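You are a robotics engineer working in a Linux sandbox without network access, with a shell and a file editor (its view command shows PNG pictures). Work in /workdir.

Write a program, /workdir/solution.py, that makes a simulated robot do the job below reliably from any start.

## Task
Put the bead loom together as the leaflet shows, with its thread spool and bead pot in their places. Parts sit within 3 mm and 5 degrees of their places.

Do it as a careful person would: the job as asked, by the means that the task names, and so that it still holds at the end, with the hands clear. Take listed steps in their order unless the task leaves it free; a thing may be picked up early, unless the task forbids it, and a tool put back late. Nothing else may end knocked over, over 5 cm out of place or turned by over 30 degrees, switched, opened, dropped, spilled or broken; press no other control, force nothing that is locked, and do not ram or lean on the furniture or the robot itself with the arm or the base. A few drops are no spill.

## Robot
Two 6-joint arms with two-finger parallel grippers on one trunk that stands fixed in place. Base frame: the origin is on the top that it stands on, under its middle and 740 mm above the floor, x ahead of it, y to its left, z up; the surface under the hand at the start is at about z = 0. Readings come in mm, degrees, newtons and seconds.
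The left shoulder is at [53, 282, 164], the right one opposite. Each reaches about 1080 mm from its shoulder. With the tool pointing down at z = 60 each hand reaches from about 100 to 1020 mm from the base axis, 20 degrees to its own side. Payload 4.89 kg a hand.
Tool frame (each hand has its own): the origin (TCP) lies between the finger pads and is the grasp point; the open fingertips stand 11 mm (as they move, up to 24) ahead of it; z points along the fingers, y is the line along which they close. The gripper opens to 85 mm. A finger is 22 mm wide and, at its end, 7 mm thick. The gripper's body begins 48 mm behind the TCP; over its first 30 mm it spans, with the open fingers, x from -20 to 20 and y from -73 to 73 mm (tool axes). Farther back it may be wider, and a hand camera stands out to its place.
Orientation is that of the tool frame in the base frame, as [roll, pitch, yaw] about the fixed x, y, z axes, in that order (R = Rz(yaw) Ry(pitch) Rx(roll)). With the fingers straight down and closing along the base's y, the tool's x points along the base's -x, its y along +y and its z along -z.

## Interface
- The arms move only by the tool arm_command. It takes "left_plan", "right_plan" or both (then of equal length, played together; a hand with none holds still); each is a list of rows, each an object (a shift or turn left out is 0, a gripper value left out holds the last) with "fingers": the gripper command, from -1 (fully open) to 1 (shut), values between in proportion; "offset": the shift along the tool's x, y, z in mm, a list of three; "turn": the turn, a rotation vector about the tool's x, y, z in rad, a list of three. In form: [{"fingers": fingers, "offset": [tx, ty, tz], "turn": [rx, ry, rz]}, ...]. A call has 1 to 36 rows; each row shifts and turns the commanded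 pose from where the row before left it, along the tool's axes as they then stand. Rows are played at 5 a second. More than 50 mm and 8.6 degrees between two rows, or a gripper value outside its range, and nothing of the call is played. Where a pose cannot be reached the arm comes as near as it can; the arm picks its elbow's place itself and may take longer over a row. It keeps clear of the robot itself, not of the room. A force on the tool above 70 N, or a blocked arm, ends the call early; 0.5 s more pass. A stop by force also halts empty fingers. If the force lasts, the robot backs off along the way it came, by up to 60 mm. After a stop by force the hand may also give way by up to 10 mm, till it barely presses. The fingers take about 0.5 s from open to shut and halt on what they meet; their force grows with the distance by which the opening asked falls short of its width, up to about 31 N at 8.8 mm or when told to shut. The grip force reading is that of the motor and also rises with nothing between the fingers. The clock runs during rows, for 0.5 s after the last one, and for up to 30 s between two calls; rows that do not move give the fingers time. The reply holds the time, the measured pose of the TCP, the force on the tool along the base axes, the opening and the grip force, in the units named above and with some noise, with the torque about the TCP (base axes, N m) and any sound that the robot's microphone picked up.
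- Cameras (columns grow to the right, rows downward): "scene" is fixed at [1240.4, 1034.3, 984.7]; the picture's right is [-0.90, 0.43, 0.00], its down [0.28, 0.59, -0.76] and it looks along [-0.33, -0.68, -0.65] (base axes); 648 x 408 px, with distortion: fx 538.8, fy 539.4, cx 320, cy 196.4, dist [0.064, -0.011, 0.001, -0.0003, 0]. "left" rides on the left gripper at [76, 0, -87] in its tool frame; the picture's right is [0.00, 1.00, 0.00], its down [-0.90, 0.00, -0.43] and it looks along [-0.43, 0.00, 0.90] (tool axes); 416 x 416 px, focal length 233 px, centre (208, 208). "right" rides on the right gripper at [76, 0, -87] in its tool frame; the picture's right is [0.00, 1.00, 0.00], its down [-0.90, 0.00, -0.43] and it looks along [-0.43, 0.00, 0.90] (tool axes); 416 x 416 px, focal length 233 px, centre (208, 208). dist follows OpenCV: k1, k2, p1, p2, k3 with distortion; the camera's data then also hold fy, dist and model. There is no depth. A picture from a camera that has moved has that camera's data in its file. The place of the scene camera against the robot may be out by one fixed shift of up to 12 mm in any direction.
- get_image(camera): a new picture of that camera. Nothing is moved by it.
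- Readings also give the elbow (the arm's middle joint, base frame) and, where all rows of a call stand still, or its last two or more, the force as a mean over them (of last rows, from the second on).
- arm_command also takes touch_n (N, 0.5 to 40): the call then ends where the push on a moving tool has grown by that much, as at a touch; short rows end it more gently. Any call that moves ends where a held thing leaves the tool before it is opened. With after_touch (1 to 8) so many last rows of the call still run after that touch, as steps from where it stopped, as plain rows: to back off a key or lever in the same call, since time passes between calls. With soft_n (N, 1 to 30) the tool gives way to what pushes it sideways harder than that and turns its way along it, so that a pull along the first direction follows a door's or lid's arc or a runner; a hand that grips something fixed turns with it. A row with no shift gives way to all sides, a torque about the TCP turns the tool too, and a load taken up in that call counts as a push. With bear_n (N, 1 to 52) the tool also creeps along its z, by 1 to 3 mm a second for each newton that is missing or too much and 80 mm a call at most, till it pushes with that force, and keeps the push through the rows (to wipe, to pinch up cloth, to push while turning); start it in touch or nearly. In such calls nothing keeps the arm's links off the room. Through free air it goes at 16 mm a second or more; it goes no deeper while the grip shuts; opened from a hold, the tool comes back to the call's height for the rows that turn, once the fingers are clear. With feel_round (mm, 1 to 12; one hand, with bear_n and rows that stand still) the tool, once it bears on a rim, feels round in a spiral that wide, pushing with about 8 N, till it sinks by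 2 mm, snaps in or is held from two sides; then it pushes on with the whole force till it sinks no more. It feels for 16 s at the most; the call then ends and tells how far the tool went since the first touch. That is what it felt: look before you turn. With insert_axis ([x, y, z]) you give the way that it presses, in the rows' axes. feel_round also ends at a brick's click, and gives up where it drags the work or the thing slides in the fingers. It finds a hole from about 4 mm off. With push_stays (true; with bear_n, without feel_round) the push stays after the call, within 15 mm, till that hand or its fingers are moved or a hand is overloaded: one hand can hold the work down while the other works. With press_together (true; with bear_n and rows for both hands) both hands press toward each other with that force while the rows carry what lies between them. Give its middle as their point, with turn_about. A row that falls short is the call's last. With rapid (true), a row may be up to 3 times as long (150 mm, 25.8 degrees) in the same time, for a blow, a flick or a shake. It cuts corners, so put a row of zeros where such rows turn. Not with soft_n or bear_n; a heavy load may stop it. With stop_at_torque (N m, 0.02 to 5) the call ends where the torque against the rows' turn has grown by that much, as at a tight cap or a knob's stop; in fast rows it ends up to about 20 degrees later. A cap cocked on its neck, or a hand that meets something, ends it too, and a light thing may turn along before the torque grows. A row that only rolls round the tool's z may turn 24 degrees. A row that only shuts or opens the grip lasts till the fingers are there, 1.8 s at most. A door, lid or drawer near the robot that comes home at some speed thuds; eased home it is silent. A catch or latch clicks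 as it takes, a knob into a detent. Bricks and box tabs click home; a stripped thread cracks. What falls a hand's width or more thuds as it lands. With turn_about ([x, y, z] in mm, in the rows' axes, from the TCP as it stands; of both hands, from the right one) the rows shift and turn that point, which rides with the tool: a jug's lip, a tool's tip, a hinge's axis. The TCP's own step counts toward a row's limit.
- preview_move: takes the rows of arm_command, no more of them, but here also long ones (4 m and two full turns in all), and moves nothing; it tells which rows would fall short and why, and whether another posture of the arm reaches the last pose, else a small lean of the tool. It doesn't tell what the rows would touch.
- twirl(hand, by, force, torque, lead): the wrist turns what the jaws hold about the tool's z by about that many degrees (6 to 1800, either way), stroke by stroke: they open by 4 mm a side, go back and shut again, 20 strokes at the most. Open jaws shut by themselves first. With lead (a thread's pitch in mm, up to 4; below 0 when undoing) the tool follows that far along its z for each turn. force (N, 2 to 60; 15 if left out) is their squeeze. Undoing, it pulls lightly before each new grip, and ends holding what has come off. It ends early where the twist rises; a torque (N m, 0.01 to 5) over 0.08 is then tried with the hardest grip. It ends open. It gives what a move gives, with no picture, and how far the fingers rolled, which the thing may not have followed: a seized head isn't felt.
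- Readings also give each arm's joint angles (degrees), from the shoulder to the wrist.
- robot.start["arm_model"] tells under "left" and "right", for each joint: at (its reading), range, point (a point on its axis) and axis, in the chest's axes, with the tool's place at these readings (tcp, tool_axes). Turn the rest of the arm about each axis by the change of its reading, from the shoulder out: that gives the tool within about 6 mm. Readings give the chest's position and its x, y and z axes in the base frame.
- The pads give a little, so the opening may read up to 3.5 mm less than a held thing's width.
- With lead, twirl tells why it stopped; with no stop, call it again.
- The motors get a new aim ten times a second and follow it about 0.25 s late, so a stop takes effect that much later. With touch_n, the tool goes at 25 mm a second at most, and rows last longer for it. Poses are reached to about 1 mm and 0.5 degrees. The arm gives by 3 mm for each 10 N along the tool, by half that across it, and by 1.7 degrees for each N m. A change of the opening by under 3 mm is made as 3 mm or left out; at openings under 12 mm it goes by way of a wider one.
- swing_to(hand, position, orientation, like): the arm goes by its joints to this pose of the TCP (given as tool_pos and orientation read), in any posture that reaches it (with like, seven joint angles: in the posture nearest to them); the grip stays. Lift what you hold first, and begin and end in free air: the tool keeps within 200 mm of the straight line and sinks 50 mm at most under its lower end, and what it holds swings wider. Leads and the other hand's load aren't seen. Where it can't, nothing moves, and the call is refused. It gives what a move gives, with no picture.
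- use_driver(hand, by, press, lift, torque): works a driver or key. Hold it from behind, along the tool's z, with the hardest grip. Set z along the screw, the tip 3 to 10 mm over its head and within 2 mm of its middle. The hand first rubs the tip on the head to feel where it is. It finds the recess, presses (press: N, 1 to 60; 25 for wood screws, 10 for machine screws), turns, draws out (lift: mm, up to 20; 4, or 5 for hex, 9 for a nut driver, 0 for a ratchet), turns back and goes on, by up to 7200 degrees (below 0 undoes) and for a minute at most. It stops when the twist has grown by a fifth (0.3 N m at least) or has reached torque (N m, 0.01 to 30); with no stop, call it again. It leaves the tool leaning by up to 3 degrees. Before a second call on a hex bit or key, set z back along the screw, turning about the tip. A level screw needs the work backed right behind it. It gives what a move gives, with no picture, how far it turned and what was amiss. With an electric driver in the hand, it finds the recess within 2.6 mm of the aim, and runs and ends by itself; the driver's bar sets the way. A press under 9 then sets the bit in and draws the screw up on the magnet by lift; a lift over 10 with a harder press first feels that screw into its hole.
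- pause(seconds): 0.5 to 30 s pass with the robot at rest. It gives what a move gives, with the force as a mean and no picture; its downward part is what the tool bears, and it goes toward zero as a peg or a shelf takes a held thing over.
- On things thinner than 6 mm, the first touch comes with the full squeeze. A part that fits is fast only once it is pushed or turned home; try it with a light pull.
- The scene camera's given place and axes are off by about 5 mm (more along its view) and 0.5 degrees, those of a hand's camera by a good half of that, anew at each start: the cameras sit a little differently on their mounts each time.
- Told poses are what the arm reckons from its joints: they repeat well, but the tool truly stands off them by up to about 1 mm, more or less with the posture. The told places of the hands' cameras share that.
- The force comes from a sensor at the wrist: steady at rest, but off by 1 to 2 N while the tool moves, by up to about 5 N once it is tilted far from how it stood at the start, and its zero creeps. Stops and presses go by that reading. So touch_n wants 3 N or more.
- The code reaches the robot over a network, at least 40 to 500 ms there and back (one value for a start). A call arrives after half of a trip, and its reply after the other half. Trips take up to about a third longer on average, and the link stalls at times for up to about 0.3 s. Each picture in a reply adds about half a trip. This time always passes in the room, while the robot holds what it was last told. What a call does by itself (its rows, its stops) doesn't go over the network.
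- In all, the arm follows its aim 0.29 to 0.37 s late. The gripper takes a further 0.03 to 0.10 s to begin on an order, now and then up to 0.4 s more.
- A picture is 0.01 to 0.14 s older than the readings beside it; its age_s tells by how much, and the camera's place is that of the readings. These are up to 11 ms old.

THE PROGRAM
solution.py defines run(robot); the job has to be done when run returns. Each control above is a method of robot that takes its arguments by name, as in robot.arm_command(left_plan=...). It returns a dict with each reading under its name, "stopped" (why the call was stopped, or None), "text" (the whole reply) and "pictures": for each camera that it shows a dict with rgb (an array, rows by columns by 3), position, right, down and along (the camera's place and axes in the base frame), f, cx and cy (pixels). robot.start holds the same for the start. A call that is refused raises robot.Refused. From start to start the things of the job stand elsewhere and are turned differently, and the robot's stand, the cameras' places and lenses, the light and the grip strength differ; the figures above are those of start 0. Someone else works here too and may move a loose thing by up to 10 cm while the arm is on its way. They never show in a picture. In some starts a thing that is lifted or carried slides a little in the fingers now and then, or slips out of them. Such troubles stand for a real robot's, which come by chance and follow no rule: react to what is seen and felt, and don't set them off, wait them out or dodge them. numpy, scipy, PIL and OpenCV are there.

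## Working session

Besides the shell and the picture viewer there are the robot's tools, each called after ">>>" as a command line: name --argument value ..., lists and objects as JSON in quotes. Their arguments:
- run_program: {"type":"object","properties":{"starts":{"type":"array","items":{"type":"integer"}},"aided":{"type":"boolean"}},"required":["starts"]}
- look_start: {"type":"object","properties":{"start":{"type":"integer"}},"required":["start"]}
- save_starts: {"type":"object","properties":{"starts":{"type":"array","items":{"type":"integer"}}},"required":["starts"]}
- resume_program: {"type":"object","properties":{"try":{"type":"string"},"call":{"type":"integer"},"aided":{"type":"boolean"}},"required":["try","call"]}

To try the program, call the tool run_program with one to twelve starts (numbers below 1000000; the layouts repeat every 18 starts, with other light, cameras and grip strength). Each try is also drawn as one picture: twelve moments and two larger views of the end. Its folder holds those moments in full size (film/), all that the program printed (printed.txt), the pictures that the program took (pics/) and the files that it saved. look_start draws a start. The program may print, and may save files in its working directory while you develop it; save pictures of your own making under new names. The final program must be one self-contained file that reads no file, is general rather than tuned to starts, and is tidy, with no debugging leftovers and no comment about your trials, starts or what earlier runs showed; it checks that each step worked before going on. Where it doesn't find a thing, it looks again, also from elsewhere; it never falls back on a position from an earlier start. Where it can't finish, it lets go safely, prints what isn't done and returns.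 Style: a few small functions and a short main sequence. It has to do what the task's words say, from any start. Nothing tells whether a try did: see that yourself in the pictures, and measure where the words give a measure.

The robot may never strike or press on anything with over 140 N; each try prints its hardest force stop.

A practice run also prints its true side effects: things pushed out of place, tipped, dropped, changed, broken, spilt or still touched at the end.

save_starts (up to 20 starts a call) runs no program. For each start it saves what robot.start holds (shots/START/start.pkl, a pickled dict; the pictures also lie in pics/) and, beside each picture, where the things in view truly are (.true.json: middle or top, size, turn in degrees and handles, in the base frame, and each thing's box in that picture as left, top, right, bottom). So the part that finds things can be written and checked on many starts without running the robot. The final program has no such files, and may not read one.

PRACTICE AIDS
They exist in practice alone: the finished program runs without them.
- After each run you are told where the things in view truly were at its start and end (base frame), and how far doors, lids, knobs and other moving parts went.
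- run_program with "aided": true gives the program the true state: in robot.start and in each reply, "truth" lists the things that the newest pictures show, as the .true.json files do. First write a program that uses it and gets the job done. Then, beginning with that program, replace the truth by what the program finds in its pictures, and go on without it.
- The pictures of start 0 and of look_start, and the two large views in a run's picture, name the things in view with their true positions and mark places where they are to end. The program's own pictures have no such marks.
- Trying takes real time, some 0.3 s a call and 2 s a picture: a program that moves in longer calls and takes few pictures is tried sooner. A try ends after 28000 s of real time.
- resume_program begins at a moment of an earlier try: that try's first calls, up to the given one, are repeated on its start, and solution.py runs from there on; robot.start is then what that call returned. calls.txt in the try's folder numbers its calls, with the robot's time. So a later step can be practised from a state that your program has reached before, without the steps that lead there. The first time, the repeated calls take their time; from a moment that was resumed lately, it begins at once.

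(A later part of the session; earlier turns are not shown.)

```bash
cd /workdir; cat src/e_shove.py; cat src/a_geo.py
```

```text
# ---------------------------------------------------------------- sliding the leaflets out of the arms' way

PINCHES = [Grip(shift(0, 55, 265) @ turn("x", -29.8) @ shift(0, 0, -28) @ turn("z", angle) @ DOWN, 3, 45, 0)
           for angle in (0, 180)]
PINCH_BACK_OFF = 85.0
SKIM = 12.0       # a leaflet is carried so low that it stays upright if it slips
SHOVE_COST = 2.5


@dataclass
class Shove:
    """How one arm slides a leaflet: the grip, and the leaflet's poses along the way."""
    leaflet: Thing
    side: str
    grip: Grip
    way: np.ndarray
    cost: float


def leaflet_poses(leaflet, things, room):
    """A grid of places and turns that has the leaflet's own pose in it.

    Gives the poses with room for it, how crowded each is, and the pairs of them that are neighbours.
    """
    clearance = ndimage.distance_transform_edt(room.ground | (ground_clearance([leaflet]) < CELL)) * CELL - CELL
    clearance = np.minimum(clearance, ground_clearance([thing for thing in things if thing is not leaflet]))
    for mirror in SIDES.values():
        clearance = np.minimum(clearance, np.linalg.norm((CELLS - SHOULDER * mirror)[..., :2], axis=-1) - 125)
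    crowding = np.where(clearance < CELL, 1e4, np.exp(-clearance / 8)) * (ground_clearance([leaflet]) > CELL)
    x, y = leaflet.pose[:2, 3] % 10
    places = np.stack(np.meshgrid(np.arange(390 + x, 660, 10), np.arange(-800 + y, 800, 10), [0], indexing="ij"), -1)
    turns = np.array([moved(leaflet.pose, -leaflet.pose[:3, 3]) @ spin for spin in spins(5)])
    patch = (CELLS[:99, :99] - CELLS[49, 49]).reshape(-1, 3)
    footprints = [np.float64(BOUNDS["leaflet"].at(pose).distance(patch) < 0).reshape(99, 99) for pose in turns]
    crowded = np.concatenate([look_up(cv2.filter2D(crowding, -1, each), places) for each in footprints], -1)
    roomy = (crowded < 1e4) & (look_up(ndimage.distance_transform_edt(room.top), places) * CELL > 55)
    roomy[[0, -1]] = False
    i, j, k = np.nonzero(roomy)
    poses, index = turns[k], np.full(roomy.shape, -1)
    poses[:, :3, 3], index[roomy] = places[i, j, 0], np.arange(len(k))
    pairs = np.vstack([np.c_[index[roomy], np.roll(index, step, (0, 1, 2))[roomy]]
                       for step in product((-1, 0, 1), repeat=3) if step > (0, 0, 0)])
    return poses, np.maximum(crowded[roomy], 0), pairs[pairs[:, 1] >= 0]


def plan_shove(leaflet, regret, things, room):
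    """The way to slide a leaflet to the pose that is least regretted among those that it can get to, or None."""
    poses, crowded, pairs = leaflet_poses(leaflet, things, room)
    lengths = np.linalg.norm((poses[pairs[:, 0]] - poses[pairs[:, 1]]) @ np.diag([140, 0, 0, 1]), axis=(1, 2))
    regrets, shoves = regret(poses) + 0.5 * crowded, []
    for side, grip in product(SIDES, PINCHES):
        tools = np.stack([poses @ grip.tool, poses @ grip.tool @ shift(0, 0, -PINCH_BACK_OFF)], 1)
        reached = np.isfinite(joints_for(side, tools, -3)).all((1, 2))
        effort = (1 + crowded / 20) * np.linalg.norm(poses[:, :3, 3] - SHOULDER * SIDES[side], axis=1) / 500
        kept = reached[pairs].all(1)
        graph = sparse.csr_matrix(((lengths * effort[pairs].mean(1))[kept], pairs[kept].T), (len(poses),) * 2)
        starts = np.flatnonzero(reached & (near(leaflet.pose)(poses) < 25))
        if len(starts):
            efforts, previous, _ = dijkstra(graph, False, starts, True, min_only=True)
            way = [np.argmin(regrets + 0.02 * efforts)]
            cost = regrets[way[0]] + 0.02 * efforts[way[0]]
            while previous[way[0]] >= 0:
                way.insert(0, previous[way[0]])
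            shoves.append(Shove(leaflet, side, grip, rounded(np.vstack([[leaflet.pose], poses[way]])), cost))
    return min(shoves, key=lambda shove: shove.cost, default=None)


def rounded(way):
    """The same way with its corners smoothed."""
    track = np.c_[way[:, :2, 3], np.unwrap(np.arctan2(way[:, 1, 0], way[:, 0, 0]))]
    x, y, yaw = ndimage.gaussian_filter1d(np.pad(track, ((3, 3), (0, 0)), "edge"), 1.0, 0, mode="nearest").T
    return step_pose(np.c_[x, y, np.zeros((len(x), 3)), yaw])


def aside(direction):
    """The regret for a leaflet that should stand far to the left (1) or right (-1), and near the robot."""
    return lambda poses: (carry(poses, BOUNDS["leaflet"].corners()) @ [0.35, -direction, 0]).max(-1)


def near(goal):
    """The regret for a leaflet that should stand at this pose: how far off its corners are."""
    return lambda poses: np.linalg.norm(carry(poses - goal, BOUNDS["leaflet"].corners()), axis=-1).max(-1)


def shoved(clearing, leaflet, regret, room):
    """The clearing that comes of one more shove, or the same one where that gains little."""
    shoves, things = clearing
    shove = plan_shove(leaflet, regret, things, room)
    if not shove or regret(shove.way[-1]) > regret(leaflet.pose) - 35:
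        return clearing
    return shoves + [shove], [Thing("leaflet", shove.way[-1]) if thing is leaflet else thing for thing in things]


def clearings(room, homes):
    """Ways to arrange the leaflets: for each the shoves that it takes, and all things as they would then stand."""
    found = [([], room.things)]
    if room.ground is not None:
        right, left = sorted(room.all("leaflet"), key=lambda leaflet: leaflet.pose[1, 3])
        found += [shoved(found[0], left, aside(1), room), shoved(found[0], right, aside(-1), room)]
        found += [shoved(found[1], right, aside(direction), room) for direction in (-1, 1)]
        found += [shoved(found[0], leaflet, near(home), room) for leaflet, home in homes.items()]
    return list({id(clearing): clearing for clearing in found}.values())
"""Puts the bead loom together: side plates, then spool and bead pot, then rollers and warp bars.

Things are found by fitting their known shapes to the pictures. Every grip is chosen so that the
arm clears the room both where it takes a part and where it sets it down.
Lengths are in mm, angles in degrees, poses are 4 x 4 matrices in the robot's base frame.
"""
from contextlib import suppress
from dataclasses import dataclass, field, replace
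from functools import cached_property, lru_cache
from itertools import islice, product
from operator import itemgetter

import cv2
import numpy as np
from scipy import ndimage, sparse
from scipy.sparse.csgraph import dijkstra
from scipy.spatial.transform import Rotation


# ---------------------------------------------------------------- poses

UP = np.array([0.0, 0.0, 1.0])


def shift(x=0.0, y=0.0, z=0.0):
    pose = np.eye(4)
    pose[:3, 3] = x, y, z
    return pose


def turn(axes, *angles):
    """A turn about the fixed axes named, in that order."""
    pose = np.eye(4)
    pose[:3, :3] = Rotation.from_euler(axes, angles, degrees=True).as_matrix()
    return pose


def inverse(pose):
    return np.linalg.inv(pose)


def carry(pose, points):
    """Points given in the frame of a pose (or of many poses), in the frame around it."""
    return points @ np.swapaxes(pose[..., :3, :3], -1, -2) + pose[..., None, :3, 3]


def unit(vectors):
    return vectors / np.maximum(np.linalg.norm(vectors, axis=-1, keepdims=True), 1e-9)


def dot(a, b):
    return (a * b).sum(-1)


def radial(angle):
    """Level unit vectors at these angles (rad)."""
    return np.stack([np.cos(angle), np.sin(angle), np.zeros_like(angle)], -1)


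def step_pose(steps):
    """The pose for each step: a shift and a rotation vector (rad), six numbers in all."""
    poses = np.tile(np.eye(4), steps.shape[:-1] + (1, 1))
    poses[..., :3, :3] = Rotation.from_rotvec(steps[..., 3:].reshape(-1, 3)).as_matrix().reshape(steps.shape[:-1] + (3, 3))
    poses[..., :3, 3] = steps[..., :3]
    return poses


def step_between(start, end):
    """The shift and rotation vector (rad) that lead from one pose to another, in the first one's axes."""
    relative = inverse(start) @ end
    return np.r_[relative[:3, 3], Rotation.from_matrix(relative[:3, :3]).as_rotvec()]


def moved(pose, by):
    """A pose shifted along the base axes."""
    return shift(*by) @ pose


def grounded(pose):
    """A pose stood upright on the table."""
    return shift(*pose[:2, 3]) @ turn("z", np.degrees(np.arctan2(pose[1, 0], pose[0, 0])))


# ---------------------------------------------------------------- shapes

BOX_CORNERS = np.array(list(product((-1, 1), repeat=3)))
DRUM_CORNERS = np.vstack([radial(np.arange(16) * np.pi / 8) + side * UP for side in (-1, 1)])


@dataclass
class Solid:
    """A box, or a cylinder about its own z, of one colour."""
    colour: str
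    pose: np.ndarray
    half: np.ndarray
    round: bool = False

    def distance(self, points):
        """How far points lie outside it; below zero inside."""
        away = np.abs((points - self.pose[:3, 3]) @ self.pose[:3, :3])
        if self.round:
            away = np.stack([np.hypot(away[:, 0], away[:, 1]), away[:, 2]], 1)
        away = away - self.half[-away.shape[1]:]
        return np.linalg.norm(np.maximum(away, 0), axis=1) + np.minimum(away.max(1), 0)

    def hit(self, eye, rays):
        """How far each ray runs to it (inf if it misses), and along which axis the face it meets lies."""
        eye, rays = (eye - self.pose[:3, 3]) @ self.pose[:3, :3], rays @ self.pose[:3, :3] + 1e-9
        middle, spread = -eye / rays, self.half / np.abs(rays)
        if self.round:
            flat = (rays[:, :2] ** 2).sum(1)
            nearest = -(rays[:, :2] @ eye[:2]) / flat
            square = nearest ** 2 - (eye[:2] @ eye[:2] - self.half[0] ** 2) / flat
            middle[:, :2] = nearest[:, None]
            spread[:, :2] = np.where(square > 0, np.sqrt(np.abs(square)), -1)[:, None]
        enter, leave = (middle - spread).max(1), (middle + spread).min(1)
        return np.where((enter < leave) & (enter > 0), enter, np.inf), (middle - spread).argmax(1)

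    def edges(self, eye, spacing):
        """Points on its edges and on its outline as seen from eye, and the edge's direction at each."""
        points, directions, lines = [], [], []
        if self.round:
            radius = self.half[0]
            count = int(np.clip(2 * np.pi * radius / spacing, 12, 60))
            rim = radial(np.linspace(0, 2 * np.pi, count, endpoint=False))
            points += [radius * rim + side * self.half * UP for side in (-1, 1)]
            directions += [np.cross(UP, rim)] * 2
            x, y, _ = (eye - self.pose[:3, 3]) @ self.pose[:3, :3]
            grazing = np.arccos(min(1, radius / np.hypot(x, y)))
            lines = [(radius * radial(np.arctan2(y, x) + side * grazing), 2) for side in (-1, 1)]
        else:
            for axis, a, b in product(range(3), (-1, 1), (-1, 1)):
                lines.append((np.roll([0, a, b], axis) * self.half, axis))
        for middle, axis in lines:
            count = int(np.clip(2 * self.half[axis] / spacing, 1, 40))
            along = np.eye(3)[axis]
            points.append(middle + np.outer((2 * np.arange(count) + 1) / count - 1, along * self.half))
            directions.append(np.tile(along, (count, 1)))
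        return carry(self.pose, np.vstack(points)), np.vstack(directions) @ self.pose[:3, :3].T

    def corners(self):
        """Points whose hull is its shape."""
        return carry(self.pose, (DRUM_CORNERS if self.round else BOX_CORNERS) * self.half)

    def balls(self):
        """Balls that fill it: their centres, with the radius as a fourth column."""
        radius = self.half.min()
        ticks = [np.linspace(-free, free, int(np.ceil(free / radius - 0.1)) + 1) for free in self.half - radius]
        centres = carry(self.pose, np.stack(np.meshgrid(*ticks), -1).reshape(-1, 3))
        return np.c_[centres, np.full(len(centres), radius)]

    def at(self, pose, grown=0.0):
        return Solid(self.colour, pose @ self.pose, self.half + grown, self.round)


def box(colour, xs, ys, zs):
    ends = np.sort(np.array([xs, ys, zs], float), axis=1)
    return Solid(colour, shift(*ends.mean(1)), np.diff(ends)[:, 0] / 2)


def drum(colour, diameter, zs, x=0.0):
    return Solid(colour, shift(x, 0, np.mean(zs)), np.array([diameter, diameter, np.ptp(zs)]) / 2, True)


def slab(colour, xs, start, end, thickness):
    """A box that slants from one point to another, each given by its y and z."""
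    (y0, z0), (y1, z1) = start, end
    pose = shift(np.mean(xs), (y0 + y1) / 2, (z0 + z1) / 2) @ turn("x", np.degrees(np.arctan2(z1 - z0, y1 - y0)))
    return Solid(colour, pose, np.array([np.ptp(xs), np.hypot(y1 - y0, z1 - z0), thickness]) / 2)


def corners_of(solids):
    return np.vstack([solid.corners() for solid in solids])


def bounding_box(solids):
    points = corners_of(solids)
    return box("", *np.stack([points.min(0), points.max(0)], 1))


def cast(solids, eye, points):
    """For the line of sight through each point: how far it runs, the solid it meets and which face."""
    rays = unit(points - eye)
    runs, faces = np.array([solid.hit(eye, rays) for solid in solids]).transpose(1, 0, 2)
    first, each = runs.argmin(0), np.arange(len(rays))
    return runs[first, each], np.where(np.isfinite(runs.min(0)), first, -1), faces[first, each]
```

```bash
cd /workdir; cat src/b_kit.py src/c_arm.py src/d_wroom.py
```

```text
# ---------------------------------------------------------------- the kit

BASE_TOP, SLOT_X, SLOT_Y, SLOT_FLOOR = 20.0, 112.0, 42.0, 8.0
PEG_X, PEG_TOP, WELL_X, WELL_FLOOR = -36.0, 52.0, 36.0, 12.0
RACK_X, RACK_FLOOR = (-69, -23, 23, 69), 5.0
LOW_NOTCH, HIGH_NOTCH = (-14.0, 44.0), (16.5, 71.5)      # middle and floor, from a plate's foot


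def rod(body, diameter, axle, cap, cap_diameter):
    ends = [solid for side in (-1, 1) for solid in (drum("brass", axle, (side * 34.6, side * 50)),
                                                    drum(cap, cap_diameter, (side * 50, side * 58.4)))]
    return [drum(body, diameter, (-34.6, 34.6))] + ends


def comb(*teeth):
    return [box("teal", (left, right), (-6, 6), (0, top)) for left, right, top in teeth]


def cradle(x, width):
    """The two forks on which the rest takes a rod."""
    spans = [(-width / 2, width / 2, 18), (-width / 2 - 4.5, -width / 2, 24), (width / 2, width / 2 + 4.5, 24)]
    return [box("walnut", (x + left, x + right), (y - 3.5, y + 3.5), (6, top)) for left, right, top in spans for y in (-42, 42)]


SHAPES = {
    "base": [box("wood", (-155, 155), (-64, 64), (0, BASE_TOP)), drum("brass", 5, (BASE_TOP, PEG_TOP), PEG_X),
             drum("well", 41.7, (BASE_TOP - 1, BASE_TOP + 0.01), WELL_X)]
            + [box("slot", (x - 30.4, x + 30.4), (y - 6.4, y + 6.4), (BASE_TOP - 1, BASE_TOP + 0.01))
               for x in (-SLOT_X, SLOT_X) for y in (-SLOT_Y, SLOT_Y)],
    "plate": comb((-30, -18.7, 55), (-18.7, -9.2, 44), (-9.2, 4, 55), (4, 12.8, 82), (12.8, 20.4, 71.5), (20.4, 30, 82)),
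    "roller": rod("wood", 22, 8, "red", 23),
    "bar": rod("steel", 12, 6, "brass", 10),
    "spool": [drum("purple", 31.5, (3, 35)), drum("white", 32, (0, 3)), drum("white", 32, (35, 38))],
    "pot": [drum("orange", 40, (27, 35)), drum("glass", 38, (0, 27))],
    "stand": [box("walnut", (-92, 92), (-42, 42), (0, 15))],
    "rest": [box("walnut", (-94, 94), (-50, 50), (0, 6))] + cradle(-69.5, 9.5) + cradle(-18, 9.5) + cradle(30, 7.5) + cradle(72, 7.5),
    "leaflet": [slab("card", (-210, 210), (-96.5, 0), (55, 265), 3), box("card", (-210, 210), (-96.5, 96.5), (0, 3))]
               + [slab("unknown", (x - 2, x + 2), (70, -9), (-10, 160), 40) for x in (-126, 126)],
}
BOUNDS = {kind: bounding_box(solids) for kind, solids in SHAPES.items()}
RODS = ("roller", "bar")
STOCK = {"base": 1, "leaflet": 2, "rest": 1, "stand": 1, "plate": 4, "spool": 1, "pot": 1, "roller": 2, "bar": 2}


@dataclass(eq=False)
class Thing:
    kind: str
    pose: np.ndarray
    parts: list = field(default_factory=list)      # things that are sought together with it, posed in its frame

    def solids(self):
        solids = SHAPES[self.kind] + [solid for part in self.parts for solid in part.solids()]
        return [solid.at(self.pose) for solid in solids]

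    @property
    def middle(self):
        return (self.pose @ BOUNDS[self.kind].pose)[:3, 3]


def mismatch(kind, pose, other):
    """How many mm and degrees lie between two poses of a thing, leaving aside turns that don't show."""
    away = np.linalg.norm(Thing(kind, pose).middle - Thing(kind, other).middle)
    cosines = np.diag(pose[:3, :3].T @ other[:3, :3])
    cosine = {"pot": cosines[2], "stand": abs(cosines[0])}.get(kind, (cosines.sum() - 1) / 2)
    if kind in RODS + ("spool",):
        cosine = abs(cosines[2])
    return away, np.degrees(np.arccos(np.clip(cosine, -1, 1)))


def nudged(kind, poses, steps):
    """Poses of a thing after steps along and about the base axes, taken at its middle."""
    middles = poses @ BOUNDS[kind].pose[:, 3]
    motions = step_pose(steps)
    motions[..., :3, 3] += middles[..., :3] - (motions[..., :3, :3] @ middles[..., :3, None])[..., 0]
    return motions @ poses


def resting(kind, *attitudes):
    """Poses of a thing that lies on the table, turned in these ways."""
    return np.array([shift(0, 0, -corners_of(Thing(kind, pose).solids())[:, 2].min()) @ pose for pose in attitudes])


ATTITUDES = {kind: np.eye(4)[None] for kind in SHAPES} | {
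    "plate": resting("plate", np.eye(4), turn("x", 90), turn("x", -90), turn("y", 90), turn("y", -90)),
    "roller": resting("roller", turn("x", 90)), "bar": resting("bar", turn("x", 90)),
    "spool": resting("spool", np.eye(4), turn("x", 90)),
    "pot": resting("pot", np.eye(4), turn("x", 90), turn("x", 180))}


def slot_pose(end, side):
    """A plate's place in the base's frame: tall side towards the middle."""
    return shift(end * SLOT_X, side * SLOT_Y, SLOT_FLOOR) @ turn("z", 90 + 90 * end)


def notch_pose(end, notch, axle):
    """A rod's place in the base's frame: across the two plates at one end."""
    return shift(end * (SLOT_X - notch[0]), 0, SLOT_FLOOR + notch[1] + axle / 2) @ turn("x", 90)


PLACES = {      # in the leaflet's order
    "plate": [slot_pose(end, side) for end in (-1, 1) for side in (-1, 1)],
    "spool": [shift(PEG_X, 0, BASE_TOP)],
    "pot": [shift(WELL_X, 0, WELL_FLOOR)],
    "roller": [notch_pose(end, LOW_NOTCH, 8) for end in (-1, 1)],
    "bar": [notch_pose(end, HIGH_NOTCH, 6) for end in (-1, 1)],
}
RACK = [shift(x, 0, RACK_FLOOR) @ turn("z", angle) for angle in (90, -90) for x in RACK_X]
SEATS = {"base": PLACES, "stand": {"plate": RACK}}


def seats_in(holder, kind):
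    return [holder.pose @ place for place in SEATS.get(holder.kind, {}).get(kind, [])]


def sits_at(part, seat):
    """Whether a part is in a seat. One that has not dropped in lies at least 7 mm off."""
    away, turned = mismatch(part.kind, part.pose, seat)
    return away < 4.5 and turned < 6


def free_seats(kind, holders, things):
    """The seats for this kind of part in the holders that none of the things takes up."""
    return [seat for holder in holders for seat in seats_in(holder, kind)
            if all(mismatch(kind, thing.pose, seat)[0] > 4.5 for thing in things if thing.kind == kind)]


def seat_of(part, things):
    """The thing that a part sits in and its seat there, or None twice."""
    seats = ((holder, seat) for holder in things for seat in seats_in(holder, part.kind))
    return next(((holder, seat) for holder, seat in seats if sits_at(part, seat)), (None, None))


def distances(points, things, far):
    """How far points lie from the table and from these things; what is farther than far is not told apart."""
    flat = points.reshape(-1, 3)
    found = flat[:, 2].copy()
    for thing in things:
        bounds = BOUNDS[thing.kind].at(thing.pose)
        across = bounds.pose[:3, 1]
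        near = np.flatnonzero(np.abs(flat @ across - bounds.pose[:3, 3] @ across) < bounds.half[1] + far)
        near = near[bounds.distance(flat[near]) < np.minimum(found[near], far)]
        for solid in thing.solids() if len(near) else ():
            found[near] = np.minimum(found[near], solid.distance(flat[near]))
    return found.reshape(points.shape[:-1])


def laid_down(kind, pose, things):
    """The pose in which a rod comes to rest on what lies under it."""
    stations = np.concatenate([solid.pose[2, 3] + np.linspace(-1, 1, 15) * solid.half[2] for solid in SHAPES[kind]])
    radii = np.repeat([solid.half[0] for solid in SHAPES[kind]], 15)
    axis, depths, slopes = pose[:3, 2], np.arange(0, 120, 0.25), np.linspace(-0.4, 0.4, 161)
    plumb_lines = pose[:3, 3] + stations[:, None, None] * axis - depths[:, None] * UP
    gaps = depths[(distances(plumb_lines, things, 1) < 0).argmax(1)] - radii
    drops = (gaps - np.outer(slopes, stations)).min(1)
    return nudged(kind, pose, np.r_[-drops.max() * UP, slopes[drops.argmax()] * np.cross(UP, axis)])


# ---------------------------------------------------------------- the arms

SIDES = {"left": np.array([1.0, -1.0, 1.0]), "right": np.ones(3)}     # the left arm mirrors the right
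SHOULDER = np.array([60.0, -420.0, 164.0])
UPPER_ARM, FOREARM, SIDE_STEP, WRIST, HAND = 425.0, 392.0, 134.0, 100.0, 242.0
JOINT_LOW = np.array([-165, -90, 14, -60, 15, -168])
JOINT_HIGH = np.array([165, 107, 158, 267, 165, 168])
DOWN = turn("y", 180)


def joints_for(side, tools, leeway=0.0):
    """The six joint angles for each tool pose, elbow up; NaN where a pose is out of reach."""
    x, z, place = (tools[..., :3, column] * SIDES[side] for column in (0, 2, 3))
    centre = place - SHOULDER - HAND * z
    with np.errstate(invalid="ignore"):
        swing = (np.arctan2(centre[..., 1], centre[..., 0])
                 - np.arcsin(SIDE_STEP / np.hypot(centre[..., 0], centre[..., 1])))
        along, across = radial(swing), radial(swing + np.pi / 2)
        link = unit(np.cross(z, across))
        out, high = dot(centre - WRIST * link, along), (centre - WRIST * link)[..., 2]
        elbow = np.arccos((out ** 2 + high ** 2 - UPPER_ARM ** 2 - FOREARM ** 2) / (2 * UPPER_ARM * FOREARM))
        lift = np.arctan2(out, high) - np.arctan2(FOREARM * np.sin(elbow), UPPER_ARM + FOREARM * np.cos(elbow))
        bend = lift + elbow + np.arctan2(link[..., 2], dot(link, along))
        roll = np.arctan2(dot(np.cross(x, link), z), -dot(link, x))
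        joints = np.degrees(np.stack([swing, lift, elbow, bend, np.arccos(dot(z, across)), roll], -1))
    allowed = ((joints >= JOINT_LOW - leeway) & (joints <= JOINT_HIGH + leeway)).all(-1, keepdims=True)
    return np.where(allowed, joints, np.nan)


def arm_at(side, joints):
    """The tool poses for these joint angles, and the corners of the arm from shoulder to gripper."""
    swing, lift, elbow, bend, lean, roll = np.moveaxis(np.radians(joints), -1, 0)[..., None]
    along, across = radial(swing[..., 0]), radial(swing[..., 0] + np.pi / 2)
    upper = UPPER_ARM * (np.sin(lift) * along + np.cos(lift) * UP)
    lower = upper + FOREARM * (np.sin(lift + elbow) * along + np.cos(lift + elbow) * UP)
    link = np.cos(bend - lift - elbow) * along + np.sin(bend - lift - elbow) * UP
    z = np.cos(lean) * across - np.sin(lean) * np.cross(link, across)
    x = -np.cos(roll) * link - np.sin(roll) * np.cross(z, link)
    wrist = lower + SIDE_STEP * across
    centre = wrist + WRIST * link
    corners = np.stack([138 * across, upper + 138 * across, upper, lower - 15 * across, wrist + 10 * across,
                        wrist - 20 * link, centre, centre - 20 * z, centre + 110 * z], -2)
    x, z, place = x * SIDES[side], z * SIDES[side], (centre + HAND * z + SHOULDER) * SIDES[side]
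    tools = np.tile(np.eye(4), x.shape[:-1] + (1, 1))
    tools[..., :3, :] = np.stack([x, np.cross(z, x), z, place], -1)
    return tools, (corners + SHOULDER) * SIDES[side]


def tip_ahead(gap):
    """How far the fingertips stand ahead of the TCP at this opening."""
    return np.sqrt(57.5 ** 2 - (gap / 2 - 5.7) ** 2) - 33.0


def finger_solids(gap):
    """Pads and links of both fingers in the tool's frame."""
    y, z = gap / 2, tip_ahead(gap)
    crank = (np.interp(gap, (0, 45, 85), (55, 63, 64)), np.interp(gap, (0, 45, 85), (-62, -73, -85)))
    finger = [box("unknown", (-11, 11), (y, y + 7), (z - 38, z)),
              box("unknown", (-7, 7), (y + 7, y + 13), (z - 38, z - 6)),
              slab("unknown", (-13.5, 13.5), (y + 3, z - 42), (y + 31, z - 53), 12),
              slab("unknown", (-19, 19), (11, -80), (y + 9, z - 40), 12),
              slab("unknown", (-17.5, 17.5), (y + 23, z - 48), (crank[0] + 3, crank[1] - 3), 12)]
    return finger + [solid.at(turn("z", 180)) for solid in finger]


PALM = [box("unknown", (-15, 15), (-22, 22), (-70, -48)), box("unknown", (-20, 20), (-43, 43), (-102, -66)),
        drum("unknown", 76, (-160, -102))]
CAMERA_HOUSINGS = [box("unknown", (62, 94), (-22, 22), (-115, -81)), box("unknown", (-57, -30), (-18, 18), (-120, -81))]


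# ---------------------------------------------------------------- what is where

class Room:
    """What is known of the table and the things on it."""

    def __init__(self):
        self.things = []
        self.top = self.ground = None      # the cells that lie on the table, and those that are open ground
        self.in_doubt = True

    def all(self, kind):
        return [thing for thing in self.things if thing.kind == kind]

    def besides(self, *left_out):
        return [thing for thing in self.things if thing not in left_out]

    def missing(self):
        return [kind for kind, count in STOCK.items() if len(self.all(kind)) < count]

    def riders(self, holder):
        """The parts that sit in a thing."""
        return [part for part in self.things if seat_of(part, [holder])[0]]

    def open_work(self):
        """The first kind of part in the leaflet's order that isn't all in place: its loose parts and its empty seats."""
        for base, kind in product(self.all("base"), PLACES):
            seated = self.riders(base)
            if empty := free_seats(kind, [base], seated):
                return [part for part in self.all(kind) if part not in seated], empty
        return [], []

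    def recheck(self, thing, views, anywhere=False):
        """Brings a thing and its riders up to date, seeking it anywhere if asked to. Tells whether it was found."""
        group = [thing] + self.riders(thing)
        model = replace(thing, parts=[Thing(part.kind, inverse(thing.pose) @ part.pose) for part in group[1:]])
        others = self.besides(*group)
        flat = thing.kind not in PLACES or abs(corners_of(thing.solids())[:, 2].min()) < 0.3
        spread = in_seat(thing.kind) if seat_of(thing, others)[0] else ON_TABLE if flat else propped_up(thing.kind)
        merit, pose = locate(model, views, others, spread)
        if anywhere and merit < (CERTAIN if thing.kind in PLACES else LIKELY):
            merit, pose = find(model, views, others, self.top, (merit, pose))
        if merit < FOUND:
            return False
        motion = pose @ inverse(thing.pose)
        for member in group:
            member.pose = motion @ member.pose
        self.settle(thing)
        return True

    def settle(self, part):
        """Takes a part that is about in a seat to be exactly in it."""
        holder, seat = seat_of(part, self.things)
        if holder:
            part.pose = seat

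    def discover(self, kind, views):
        """Adds a thing of this kind, and with the stand its plates. Tells whether there was one."""
        loads = [[Thing("plate", place) for place in RACK[:4]]] if kind == "stand" and not self.all("plate") else []
        for parts in loads + [[]]:
            merit, pose = find(Thing(kind, np.eye(4), parts), views, self.things, self.top)
            if merit > FOUND:
                self.things += [Thing(kind, pose)] + [Thing(part.kind, pose @ part.pose) for part in parts]
                self.settle(self.things[-1])
                return True
        return False

    def take_stock(self, views):
        """Checks all that is known against views of the whole table, and finds what is missing."""
        if self.top is None:
            self.top = table_top(views)
        for kind, count in STOCK.items():
            for thing in self.all(kind):
                if not self.recheck(thing, views, anywhere=True) and kind in PLACES:
                    self.things.remove(thing)
            while len(self.all(kind)) < count and self.discover(kind, views):
                pass
            if kind == "base" and self.ground is None:
                fit({base: ON_TABLE for base in self.all(kind)}, views, self.things, calibrate=True)
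        if self.ground is None and len(self.all("leaflet")) == STOCK["leaflet"]:
            fit({thing: ON_TABLE for thing in self.things if thing.kind in ("base", "rest", "leaflet")},
                views, self.things, calibrate=True)
            self.ground = open_ground(views, self.things, self.top)
        self.in_doubt = False
```

```bash
cd /workdir; cat src/e_plan.py; cat dev/z.py dev/build.sh dev/lg.py
```

```text
# ---------------------------------------------------------------- keeping clear

LINKS = ((8, 56, 60), (4, 60, 60), (16, 62, 45), (4, 43, 43), (2, 43, 43), (4, 43, 43), (2, 43, 43), (4, 43, 43))
BALL_LINK, BALL_SHARE, BALL_RADIUS = map(np.array, zip(*[
    (link, share, first + share * (last - first))
    for link, (count, first, last) in enumerate(LINKS) for share in np.linspace(0, 1, count)]))
BODY_BALLS = np.vstack([solid.balls() for solid in PALM + CAMERA_HOUSINGS])
TIGHT = np.array([0.8, 8.0, 10.0])       # the least clearance for the fingers, the hand's body and the arm
ROOMY = np.array([5.0, 22.0, 35.0])
IN_TRANSIT = np.array([25.0, 25.0, 30.0])


@lru_cache(None)
def finger_balls(gap):
    """The corners of the fingertips, then balls that fill the fingers."""
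    tips = [(x, side * (gap / 2 + y), tip_ahead(gap), 0) for x in (-11, 0, 11) for y in (0, 7) for side in (-1, 1)]
    return np.vstack([tips] + [solid.balls() for solid in finger_solids(gap)])


def ball_clearance(poses, balls, things):
    return (distances(carry(poses, balls[:, :3]), things, 26 + balls[:, 3].max()) - balls[:, 3]).min(-1)


def arm_clearance(side, joints, things):
    corners = arm_at(side, joints)[1]
    first, last = corners[..., BALL_LINK, :], corners[..., BALL_LINK + 1, :]
    return (distances(first + BALL_SHARE[:, None] * (last - first), things, 100) - BALL_RADIUS).min(-1)


def clearances(side, joints, balls, things):
    """The room left round these balls (the fingers and what they hold), the hand's body and the arm."""
    tools = arm_at(side, joints)[0]
    return np.stack([ball_clearance(tools, balls, things), ball_clearance(tools, BODY_BALLS, things),
                     arm_clearance(side, joints, things)], -1)


def crowding(room_left, which):
    """What it costs to come this near to things with the fingers (0), the hand's body (1) or the arm (2)."""
    lack = np.maximum(ROOMY[which] - room_left, 0) / (ROOMY - TIGHT)[which]
    return np.where(lack > 1, np.inf, 3 * lack ** 2)


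def joint_line(start, end):
    return np.linspace(start, end, int(np.abs(end - start)[:5].max() / 1.2 + abs(end - start)[5] / 8) + 2)


def find_route(side, start, end, balls, things):
    """Joint angles to pass through from start to end without touching anything, or None."""
    needs = np.minimum(IN_TRANSIT, clearances(side, np.array([start, end]), balls, things) - 2)
    if needs[1].min() < -4:
        return None

    def is_free(a, b, need):
        line = joint_line(a, b)
        return (arm_clearance(side, line, things) > need[2]).all() and (clearances(side, line, balls, things) > need).all()

    if is_free(start, end, needs.min(0)):
        return [end]
    chance = np.random.default_rng(0)
    exits = [[], []]
    for attempt in range(150):
        for which, joints in enumerate((start, end)):
            rise = np.array([0, -1, 0, -1, 0, 0]) * (4 + 4 * (attempt % 8))
            via = joints + rise + chance.normal(size=6) * [4, 3, 10, 12, 8, 0] * min(attempt // 8, 6) / 3
            if (via < JOINT_LOW).any() or (via > JOINT_HIGH).any() or not is_free(joints, via, needs[which]):
                continue
            exits[which].append(via)
            for other in exits[1 - which][::-1][:4]:
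                if is_free(via, other, IN_TRANSIT):
                    return [via, other][::1 - 2 * which] + [end]
    return None


# ---------------------------------------------------------------- choosing grips

BACK_OFF = 55.0
ENTRY = {"plate": 12.0, "spool": 32.0, "pot": 8.0, "roller": 18.0, "bar": 14.0}      # how deep each part goes into its seat
LOWEST_RIM = 8.0
RISE = {kind: depth + 24 for kind, depth in ENTRY.items()}


@dataclass
class Grip:
    tool: np.ndarray       # the tool's pose in the part's frame
    width: float
    opening: float
    cost: float


def grip_at(frame, pad, width, opening, cost):
    """A grip with the tool turned as frame is, and the fingertips this far past frame's origin."""
    return Grip(frame @ shift(0, 0, pad - tip_ahead(width)), width, opening, cost)


def plate_grips():
    grips = []
    for flip, tilt in product((0, 180), range(-90, 91, 10)):
        lean = turn("y", tilt) @ turn("z", flip) @ DOWN
        for x, z, cost in ((8, 48, 0), (0, 42, 0.2), (15, 55, 0.3), (0, 34, 0.5), (16, 63, 1), (-14, 36, 1)):
            grips += [grip_at(shift(x, 0, z) @ lean, 11, 12, opening, cost + extra)
                      for opening, extra in ((26, 0), (20, 0.7))]
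        slant = np.radians(abs(tilt))
        clear_of_table = -np.sign(tilt) * (9 * np.sin(slant) + 11 * np.cos(slant) - 4)
        for z, (y, cost) in product((44, 28), ((0, 2.5), (clear_of_table, 3.5))):
            grips.append(grip_at(shift(0, y, z) @ turn("z", -90) @ lean, 9, 60, 74, cost))
    return grips


def rod_grips(diameter):
    grips = []
    for roll, along, depth in product(range(-40, 41, 10), (0, -14, 14), (3, 4, 5, 7, 10)):
        slant = np.radians(abs(roll))
        frame = shift(0, 0, along) @ turn("y", 90 + roll)
        pad = (depth - 11 * np.sin(slant)) / np.cos(slant)
        cost = 16 / depth ** 1.3 + abs(along) / 20 + 4 * slant ** 2
        grips += [grip_at(frame, pad, diameter, diameter + spare, cost + extra) for spare, extra in ((14, 0), (7, 1))]
    return grips


def drum_grips(diameter, heights):
    return [grip_at(shift(0, 0, z) @ turn("y", tilt) @ DOWN, 10, diameter, diameter + spare, cost + extra)
            for (z, cost), tilt, (spare, extra) in product(heights, range(-150, 151, 10), ((16, 0), (8, 1)))]


def usable(kind, grips):
    """The grips in which nothing but the pads touches the part."""
    def room_left(grip):
        balls = np.vstack([finger_balls(grip.opening), BODY_BALLS])
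        return min((solid.distance(carry(grip.tool, balls[:, :3])) - balls[:, 3]).min() for solid in SHAPES[kind])

    return [grip for grip in grips if room_left(grip) > 2.5]


def spins(step):
    return [turn("z", angle) for angle in np.arange(0, 360, step)]


GRIPS = {kind: usable(kind, grips) for kind, grips in {
    "plate": plate_grips(), "roller": rod_grips(22), "bar": rod_grips(12),
    "spool": drum_grips(32, ((22, 0), (30, 0.5))), "pot": drum_grips(40, ((26, 0), (31, 0.5)))}.items()}
ROD_SYMMETRIES = np.array([spin @ turn("x", flip) for spin in spins(5) for flip in (0, 180)])
SYMMETRIES = {"plate": np.eye(4)[None], "roller": ROD_SYMMETRIES, "bar": ROD_SYMMETRIES,
              "spool": np.array([spin @ flip for spin in spins(15) for flip in (np.eye(4), shift(0, 0, 38) @ DOWN)]),
              "pot": np.array(spins(15))}


@dataclass
class Transfer:
    """How one arm moves a part: the grip, and the part's pose where it is taken and where it is set down."""
    part: Thing
    side: str
    grip: Grip
    source: np.ndarray
    target: np.ndarray
    cost: float

    @property
    def tools(self):
        return [self.source @ self.grip.tool, self.target @ self.grip.tool]


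class GripCosts:
    """What each grip costs at one pose of a part, for each way that the part can be turned into itself."""

    def __init__(self, side, kind, grips, pose, things, failed=()):
        self.side, self.things, self.grips = side, things, grips
        self.poses = pose @ SYMMETRIES[kind]
        tools = self.poses[None] @ np.array([grip.tool for grip in self.grips])[:, None]
        self.stations = np.stack([tools, tools @ shift(0, 0, -BACK_OFF), shift(0, 0, RISE[kind]) @ tools], 2)
        tilt = np.degrees(np.arccos(np.clip(-tools[..., 2, 2], -1, 1)))
        lowest = np.array([carry(row, finger_balls(grip.opening)[:12, :3])[..., 2].min(1)
                           for row, grip in zip(tools, self.grips)])
        likely = (tilt < 75) & (lowest > TIGHT[0])
        self.joints = np.full(tilt.shape + (3, 6), np.nan)
        self.joints[likely] = joints_for(side, self.stations[likely])
        stretch = np.maximum(30 - self.joints[..., 2].min(-1), 0) / 16
        self.costs = np.where(np.isfinite(stretch), (tilt / 28) ** 2 + stretch ** 2, np.inf)
        for tool in (tool for transfer in failed if transfer.side == side for tool in transfer.tools):
            self.costs += 2 * np.exp(-(((tools - tool) / [0.4, 0.4, 0.4, 30]) ** 2).sum((2, 3)))
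        self.known = np.isinf(self.costs)

    def work_out(self, totals):
        """Adds the cost of crowding for the most promising grips that still lack it."""
        totals = np.where(self.known, np.inf, totals)
        batch = np.argsort(totals, None)[:min(200, np.isfinite(totals).sum())]
        grip, way = np.unravel_index(batch, totals.shape)
        costs = crowding(arm_clearance(self.side, self.joints[grip, way], self.things).min(1), 2)
        costs += crowding(ball_clearance(self.stations[grip, way], BODY_BALLS, self.things).min(1), 1)
        openings = np.array([self.grips[index].opening for index in grip])
        for opening in set(openings[np.isfinite(costs)]):
            at = np.isfinite(costs) & (openings == opening)
            stations = self.stations[grip[at], way[at]]
            costs[at] += crowding(ball_clearance(stations, finger_balls(opening), self.things).min(1), 0)
        self.costs[grip, way] += costs
        self.known[grip, way] = True


def join(part, source, target, limit):
    """The cheapest transfer that one grip allows between two poses, or None."""
    own = np.array([grip.cost for grip in source.grips])
    while True:
        floors = own + source.costs.min(1) + target.costs.min(1)
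        best = floors.argmin()
        if not floors[best] < limit:
            return None
        first, second = source.costs[best].argmin(), target.costs[best].argmin()
        if not source.known[best, first]:
            source.work_out(source.costs + (own + target.costs.min(1))[:, None])
        elif not target.known[best, second]:
            target.work_out(target.costs + (own + source.costs.min(1))[:, None])
        else:
            return Transfer(part, source.side, source.grips[best], source.poses[first], target.poses[second], floors[best])


def plan_transfer(part, targets, things, failed, limit):
    """The cheapest way for either arm to take a part to one of the targets for less than limit, or None.

    Ways that are like the failed ones cost more.
    """
    others = [thing for thing in things if thing is not part]
    best = None
    for side in SIDES:
        source = GripCosts(side, part.kind, GRIPS[part.kind], part.pose, others, failed)
        for pose in targets if source.costs.min() < limit else ():
            target = GripCosts(side, part.kind, GRIPS[part.kind], pose, others, failed)
            best = join(part, source, target, best.cost if best else limit) or best
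    return best


def plan_set_down(side, part, grip, targets, things):
    """The pose at one of the targets in which a held part is set down most easily and nearest by, or None."""
    best, limit = None, np.inf
    for target in targets:
        there = GripCosts(side, part.kind, [grip], target, [thing for thing in things if thing is not part])
        there.work_out(there.costs)
        costs = there.costs[0] + np.linalg.norm(there.poses - part.pose, axis=1) @ [0.5, 0, 0, 0.005]
        if costs.min() < limit:
            best, limit = there.poses[costs.argmin()], costs.min()
    return best


# ---- development harness
import pickle, time, traceback, warnings
warnings.filterwarnings('ignore','Gimbal')
np.set_printoptions(precision=1,suppress=True,linewidth=200)
LOG=open('log.txt','w'); T0=time.time()
def note(*a):
    a=[np.r_[x[:3,3],Rotation.from_matrix(x[:3,:3]).as_euler('xyz',degrees=True)] if isinstance(x,np.ndarray) and x.shape==(4,4) else x for x in a]
    print('%4.0f'%(time.time()-T0),*a,file=LOG,flush=True)
NAMES={'loom base':'base','notched side plate':'plate','wooden roller':'roller','steel warp bar':'bar','purple thread spool':'spool','orange bead pot':'pot','leaflet':'leaflet','slotted stand':'stand','roller rest':'rest'}
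SHOTS=[]; EVENTS=[]; JOB=[]
def off(thing,truth):
    c=[t for t in truth if NAMES.get(t['name'])==thing.kind]
    if not c: return thing.kind+':?'
    m=thing.middle+{'base':0,'leaflet':0}.get(thing.kind,0)*UP
    t=min(c,key=lambda t:np.linalg.norm(t['centre']-m)); d=m-t['centre']
    if thing.kind=='leaflet': d[2]=0
    ax=thing.pose[:3,2] if thing.kind in('roller','bar') else thing.pose[:3,0]
    a=np.degrees(np.arctan2(ax[1],ax[0]))-t['yaw']+90*(thing.kind in('roller','bar'))+180*(thing.kind=='plate')
    per=360 if thing.kind in('base','plate','leaflet') else 180
    a=0 if thing.kind in('pot','spool') else (a+per/2)%per-per/2
    return '%s:%.1f,%.1f,%.1f/%.1f'%(thing.kind,*d,a)+('t%d'%t['tilt'] if t['tilt']>1 and thing.kind not in('roller','bar') else '')+'!!'*int(np.linalg.norm(d)>5 or abs(a)>6)
def audit(tag,room,*things,shot=None):
    if shot: shot.view()
    EVENTS.append(dict(tag=tag,shot=len(SHOTS),things=[(t.kind,t.pose) for t in room.things],which=[room.things.index(t) for t in things if t in room.things],top=room.top if tag=='survey' else None,ground=room.ground if tag=='survey' else None))
    truth=[t for s in (SHOTS[-13:] if tag=='survey' else SHOTS[-1:]) for t in s['truth'] or []]
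    note('AUDIT',tag,*[off(t,truth) for t in things or room.things],*(['MISSING',room.missing()] if room.missing() else []))
_view=Hand.view
def view(self):
    r=self.robot.get_image(camera=self.side)
    SHOTS.append(dict(hand=self.side,name='x',pic=r['pictures'][self.side],T=self.pose,gap=self.gap,truth=r.get('truth'),held=self.held and (self.held.kind,self.hold),mount=self.camera.mount,grey=self.camera.grey,things=[(t.kind,t.pose) for t in JOB[0].room.things]))
    note('shot',len(SHOTS)-1)
    return View(r['pictures'][self.side],self.camera,[solid.at(self.pose,1) for solid in finger_solids(self.gap)+PALM])
Hand.view=view
_init=Job.__init__
def init(self,robot): _init(self,robot); JOB.append(self)
Job.__init__=init
_run=run
def run(robot):
    try: _run(robot)
    except Exception: note(traceback.format_exc()); raise
    finally:
        pickle.dump(SHOTS,open('shots.pkl','wb')); pickle.dump(EVENTS,open('events.pkl','wb')); note('END')
#!/bin/bash
# build.sh dev|final
cd /workdir
if [ "$1" = dev ]; then cat src/*.py dev/z.py > solution.py
else cat src/*.py | grep -v -E '^\s*(note|audit)\(' > solution.py; fi
python3 -c "import ast;ast.parse(open('/workdir/solution.py').read())"; wc -l solution.py
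#!/usr/bin/env python3
# compact log view: lg.py run-glob [v]
import sys,re,glob
for d in sorted(glob.glob('/workdir/runs/'+sys.argv[1])):
    out=[]; L=open(d+'/log.txt').read().split('\n'); V=len(sys.argv)>2
    for l in L:
        w=l.split()
        if 'PLAN' in l:
            l=re.sub(r'np.float64|array','',l); m=re.search(r"PLAN (\w+) \('(\w+)', \(([\d.]+)\)",l)
            out.append('\n%s %s'%(w[0],'%s %s %s'%(m[1],m[2][0],m[3]) if m else l[10:40])+('' if l.rstrip().endswith('[]') else ' +shove%d'%(l.count("('")-1)))
        elif 'AUDIT' in l:
            bad=[x for x in w[2:] if '!!' in x or (V and ':' in x and 'survey' not in l) or re.search(r't\d+',x) and ':' in x and int(re.search(r't(\d+)',x.split('/')[1])[1])>4]
            if 'MISSING' in l: bad.append(l[l.index('MISSING'):])
            if bad or 'survey' in l: out.append(('\n%s '%w[0] if 'survey' in l else '')+'[%s %s]'%(w[2] if w[2]!='before' else w[3],' '.join(bad)))
        elif 'first touch' in l[:18]: out.append('f'+w[-1])
        elif w[1:2]==['height']: out.append('h'+w[-1])
        elif 'SETBACK' in l or 'is_down' in l or 'Error' in l or w[1:2]==['END']: out.append('<'+re.sub(r'np.float\d+|\d{4,}(?=\))','',' '.join(w))+'>')
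    s=' '.join(out); s=re.sub(r'f(\S+) h\1( |$)',r'h\1 ',s)
    print('=====',d.split('/')[-1],s.replace(' \n','\n') if V else s.replace(' \n',' | '))
```

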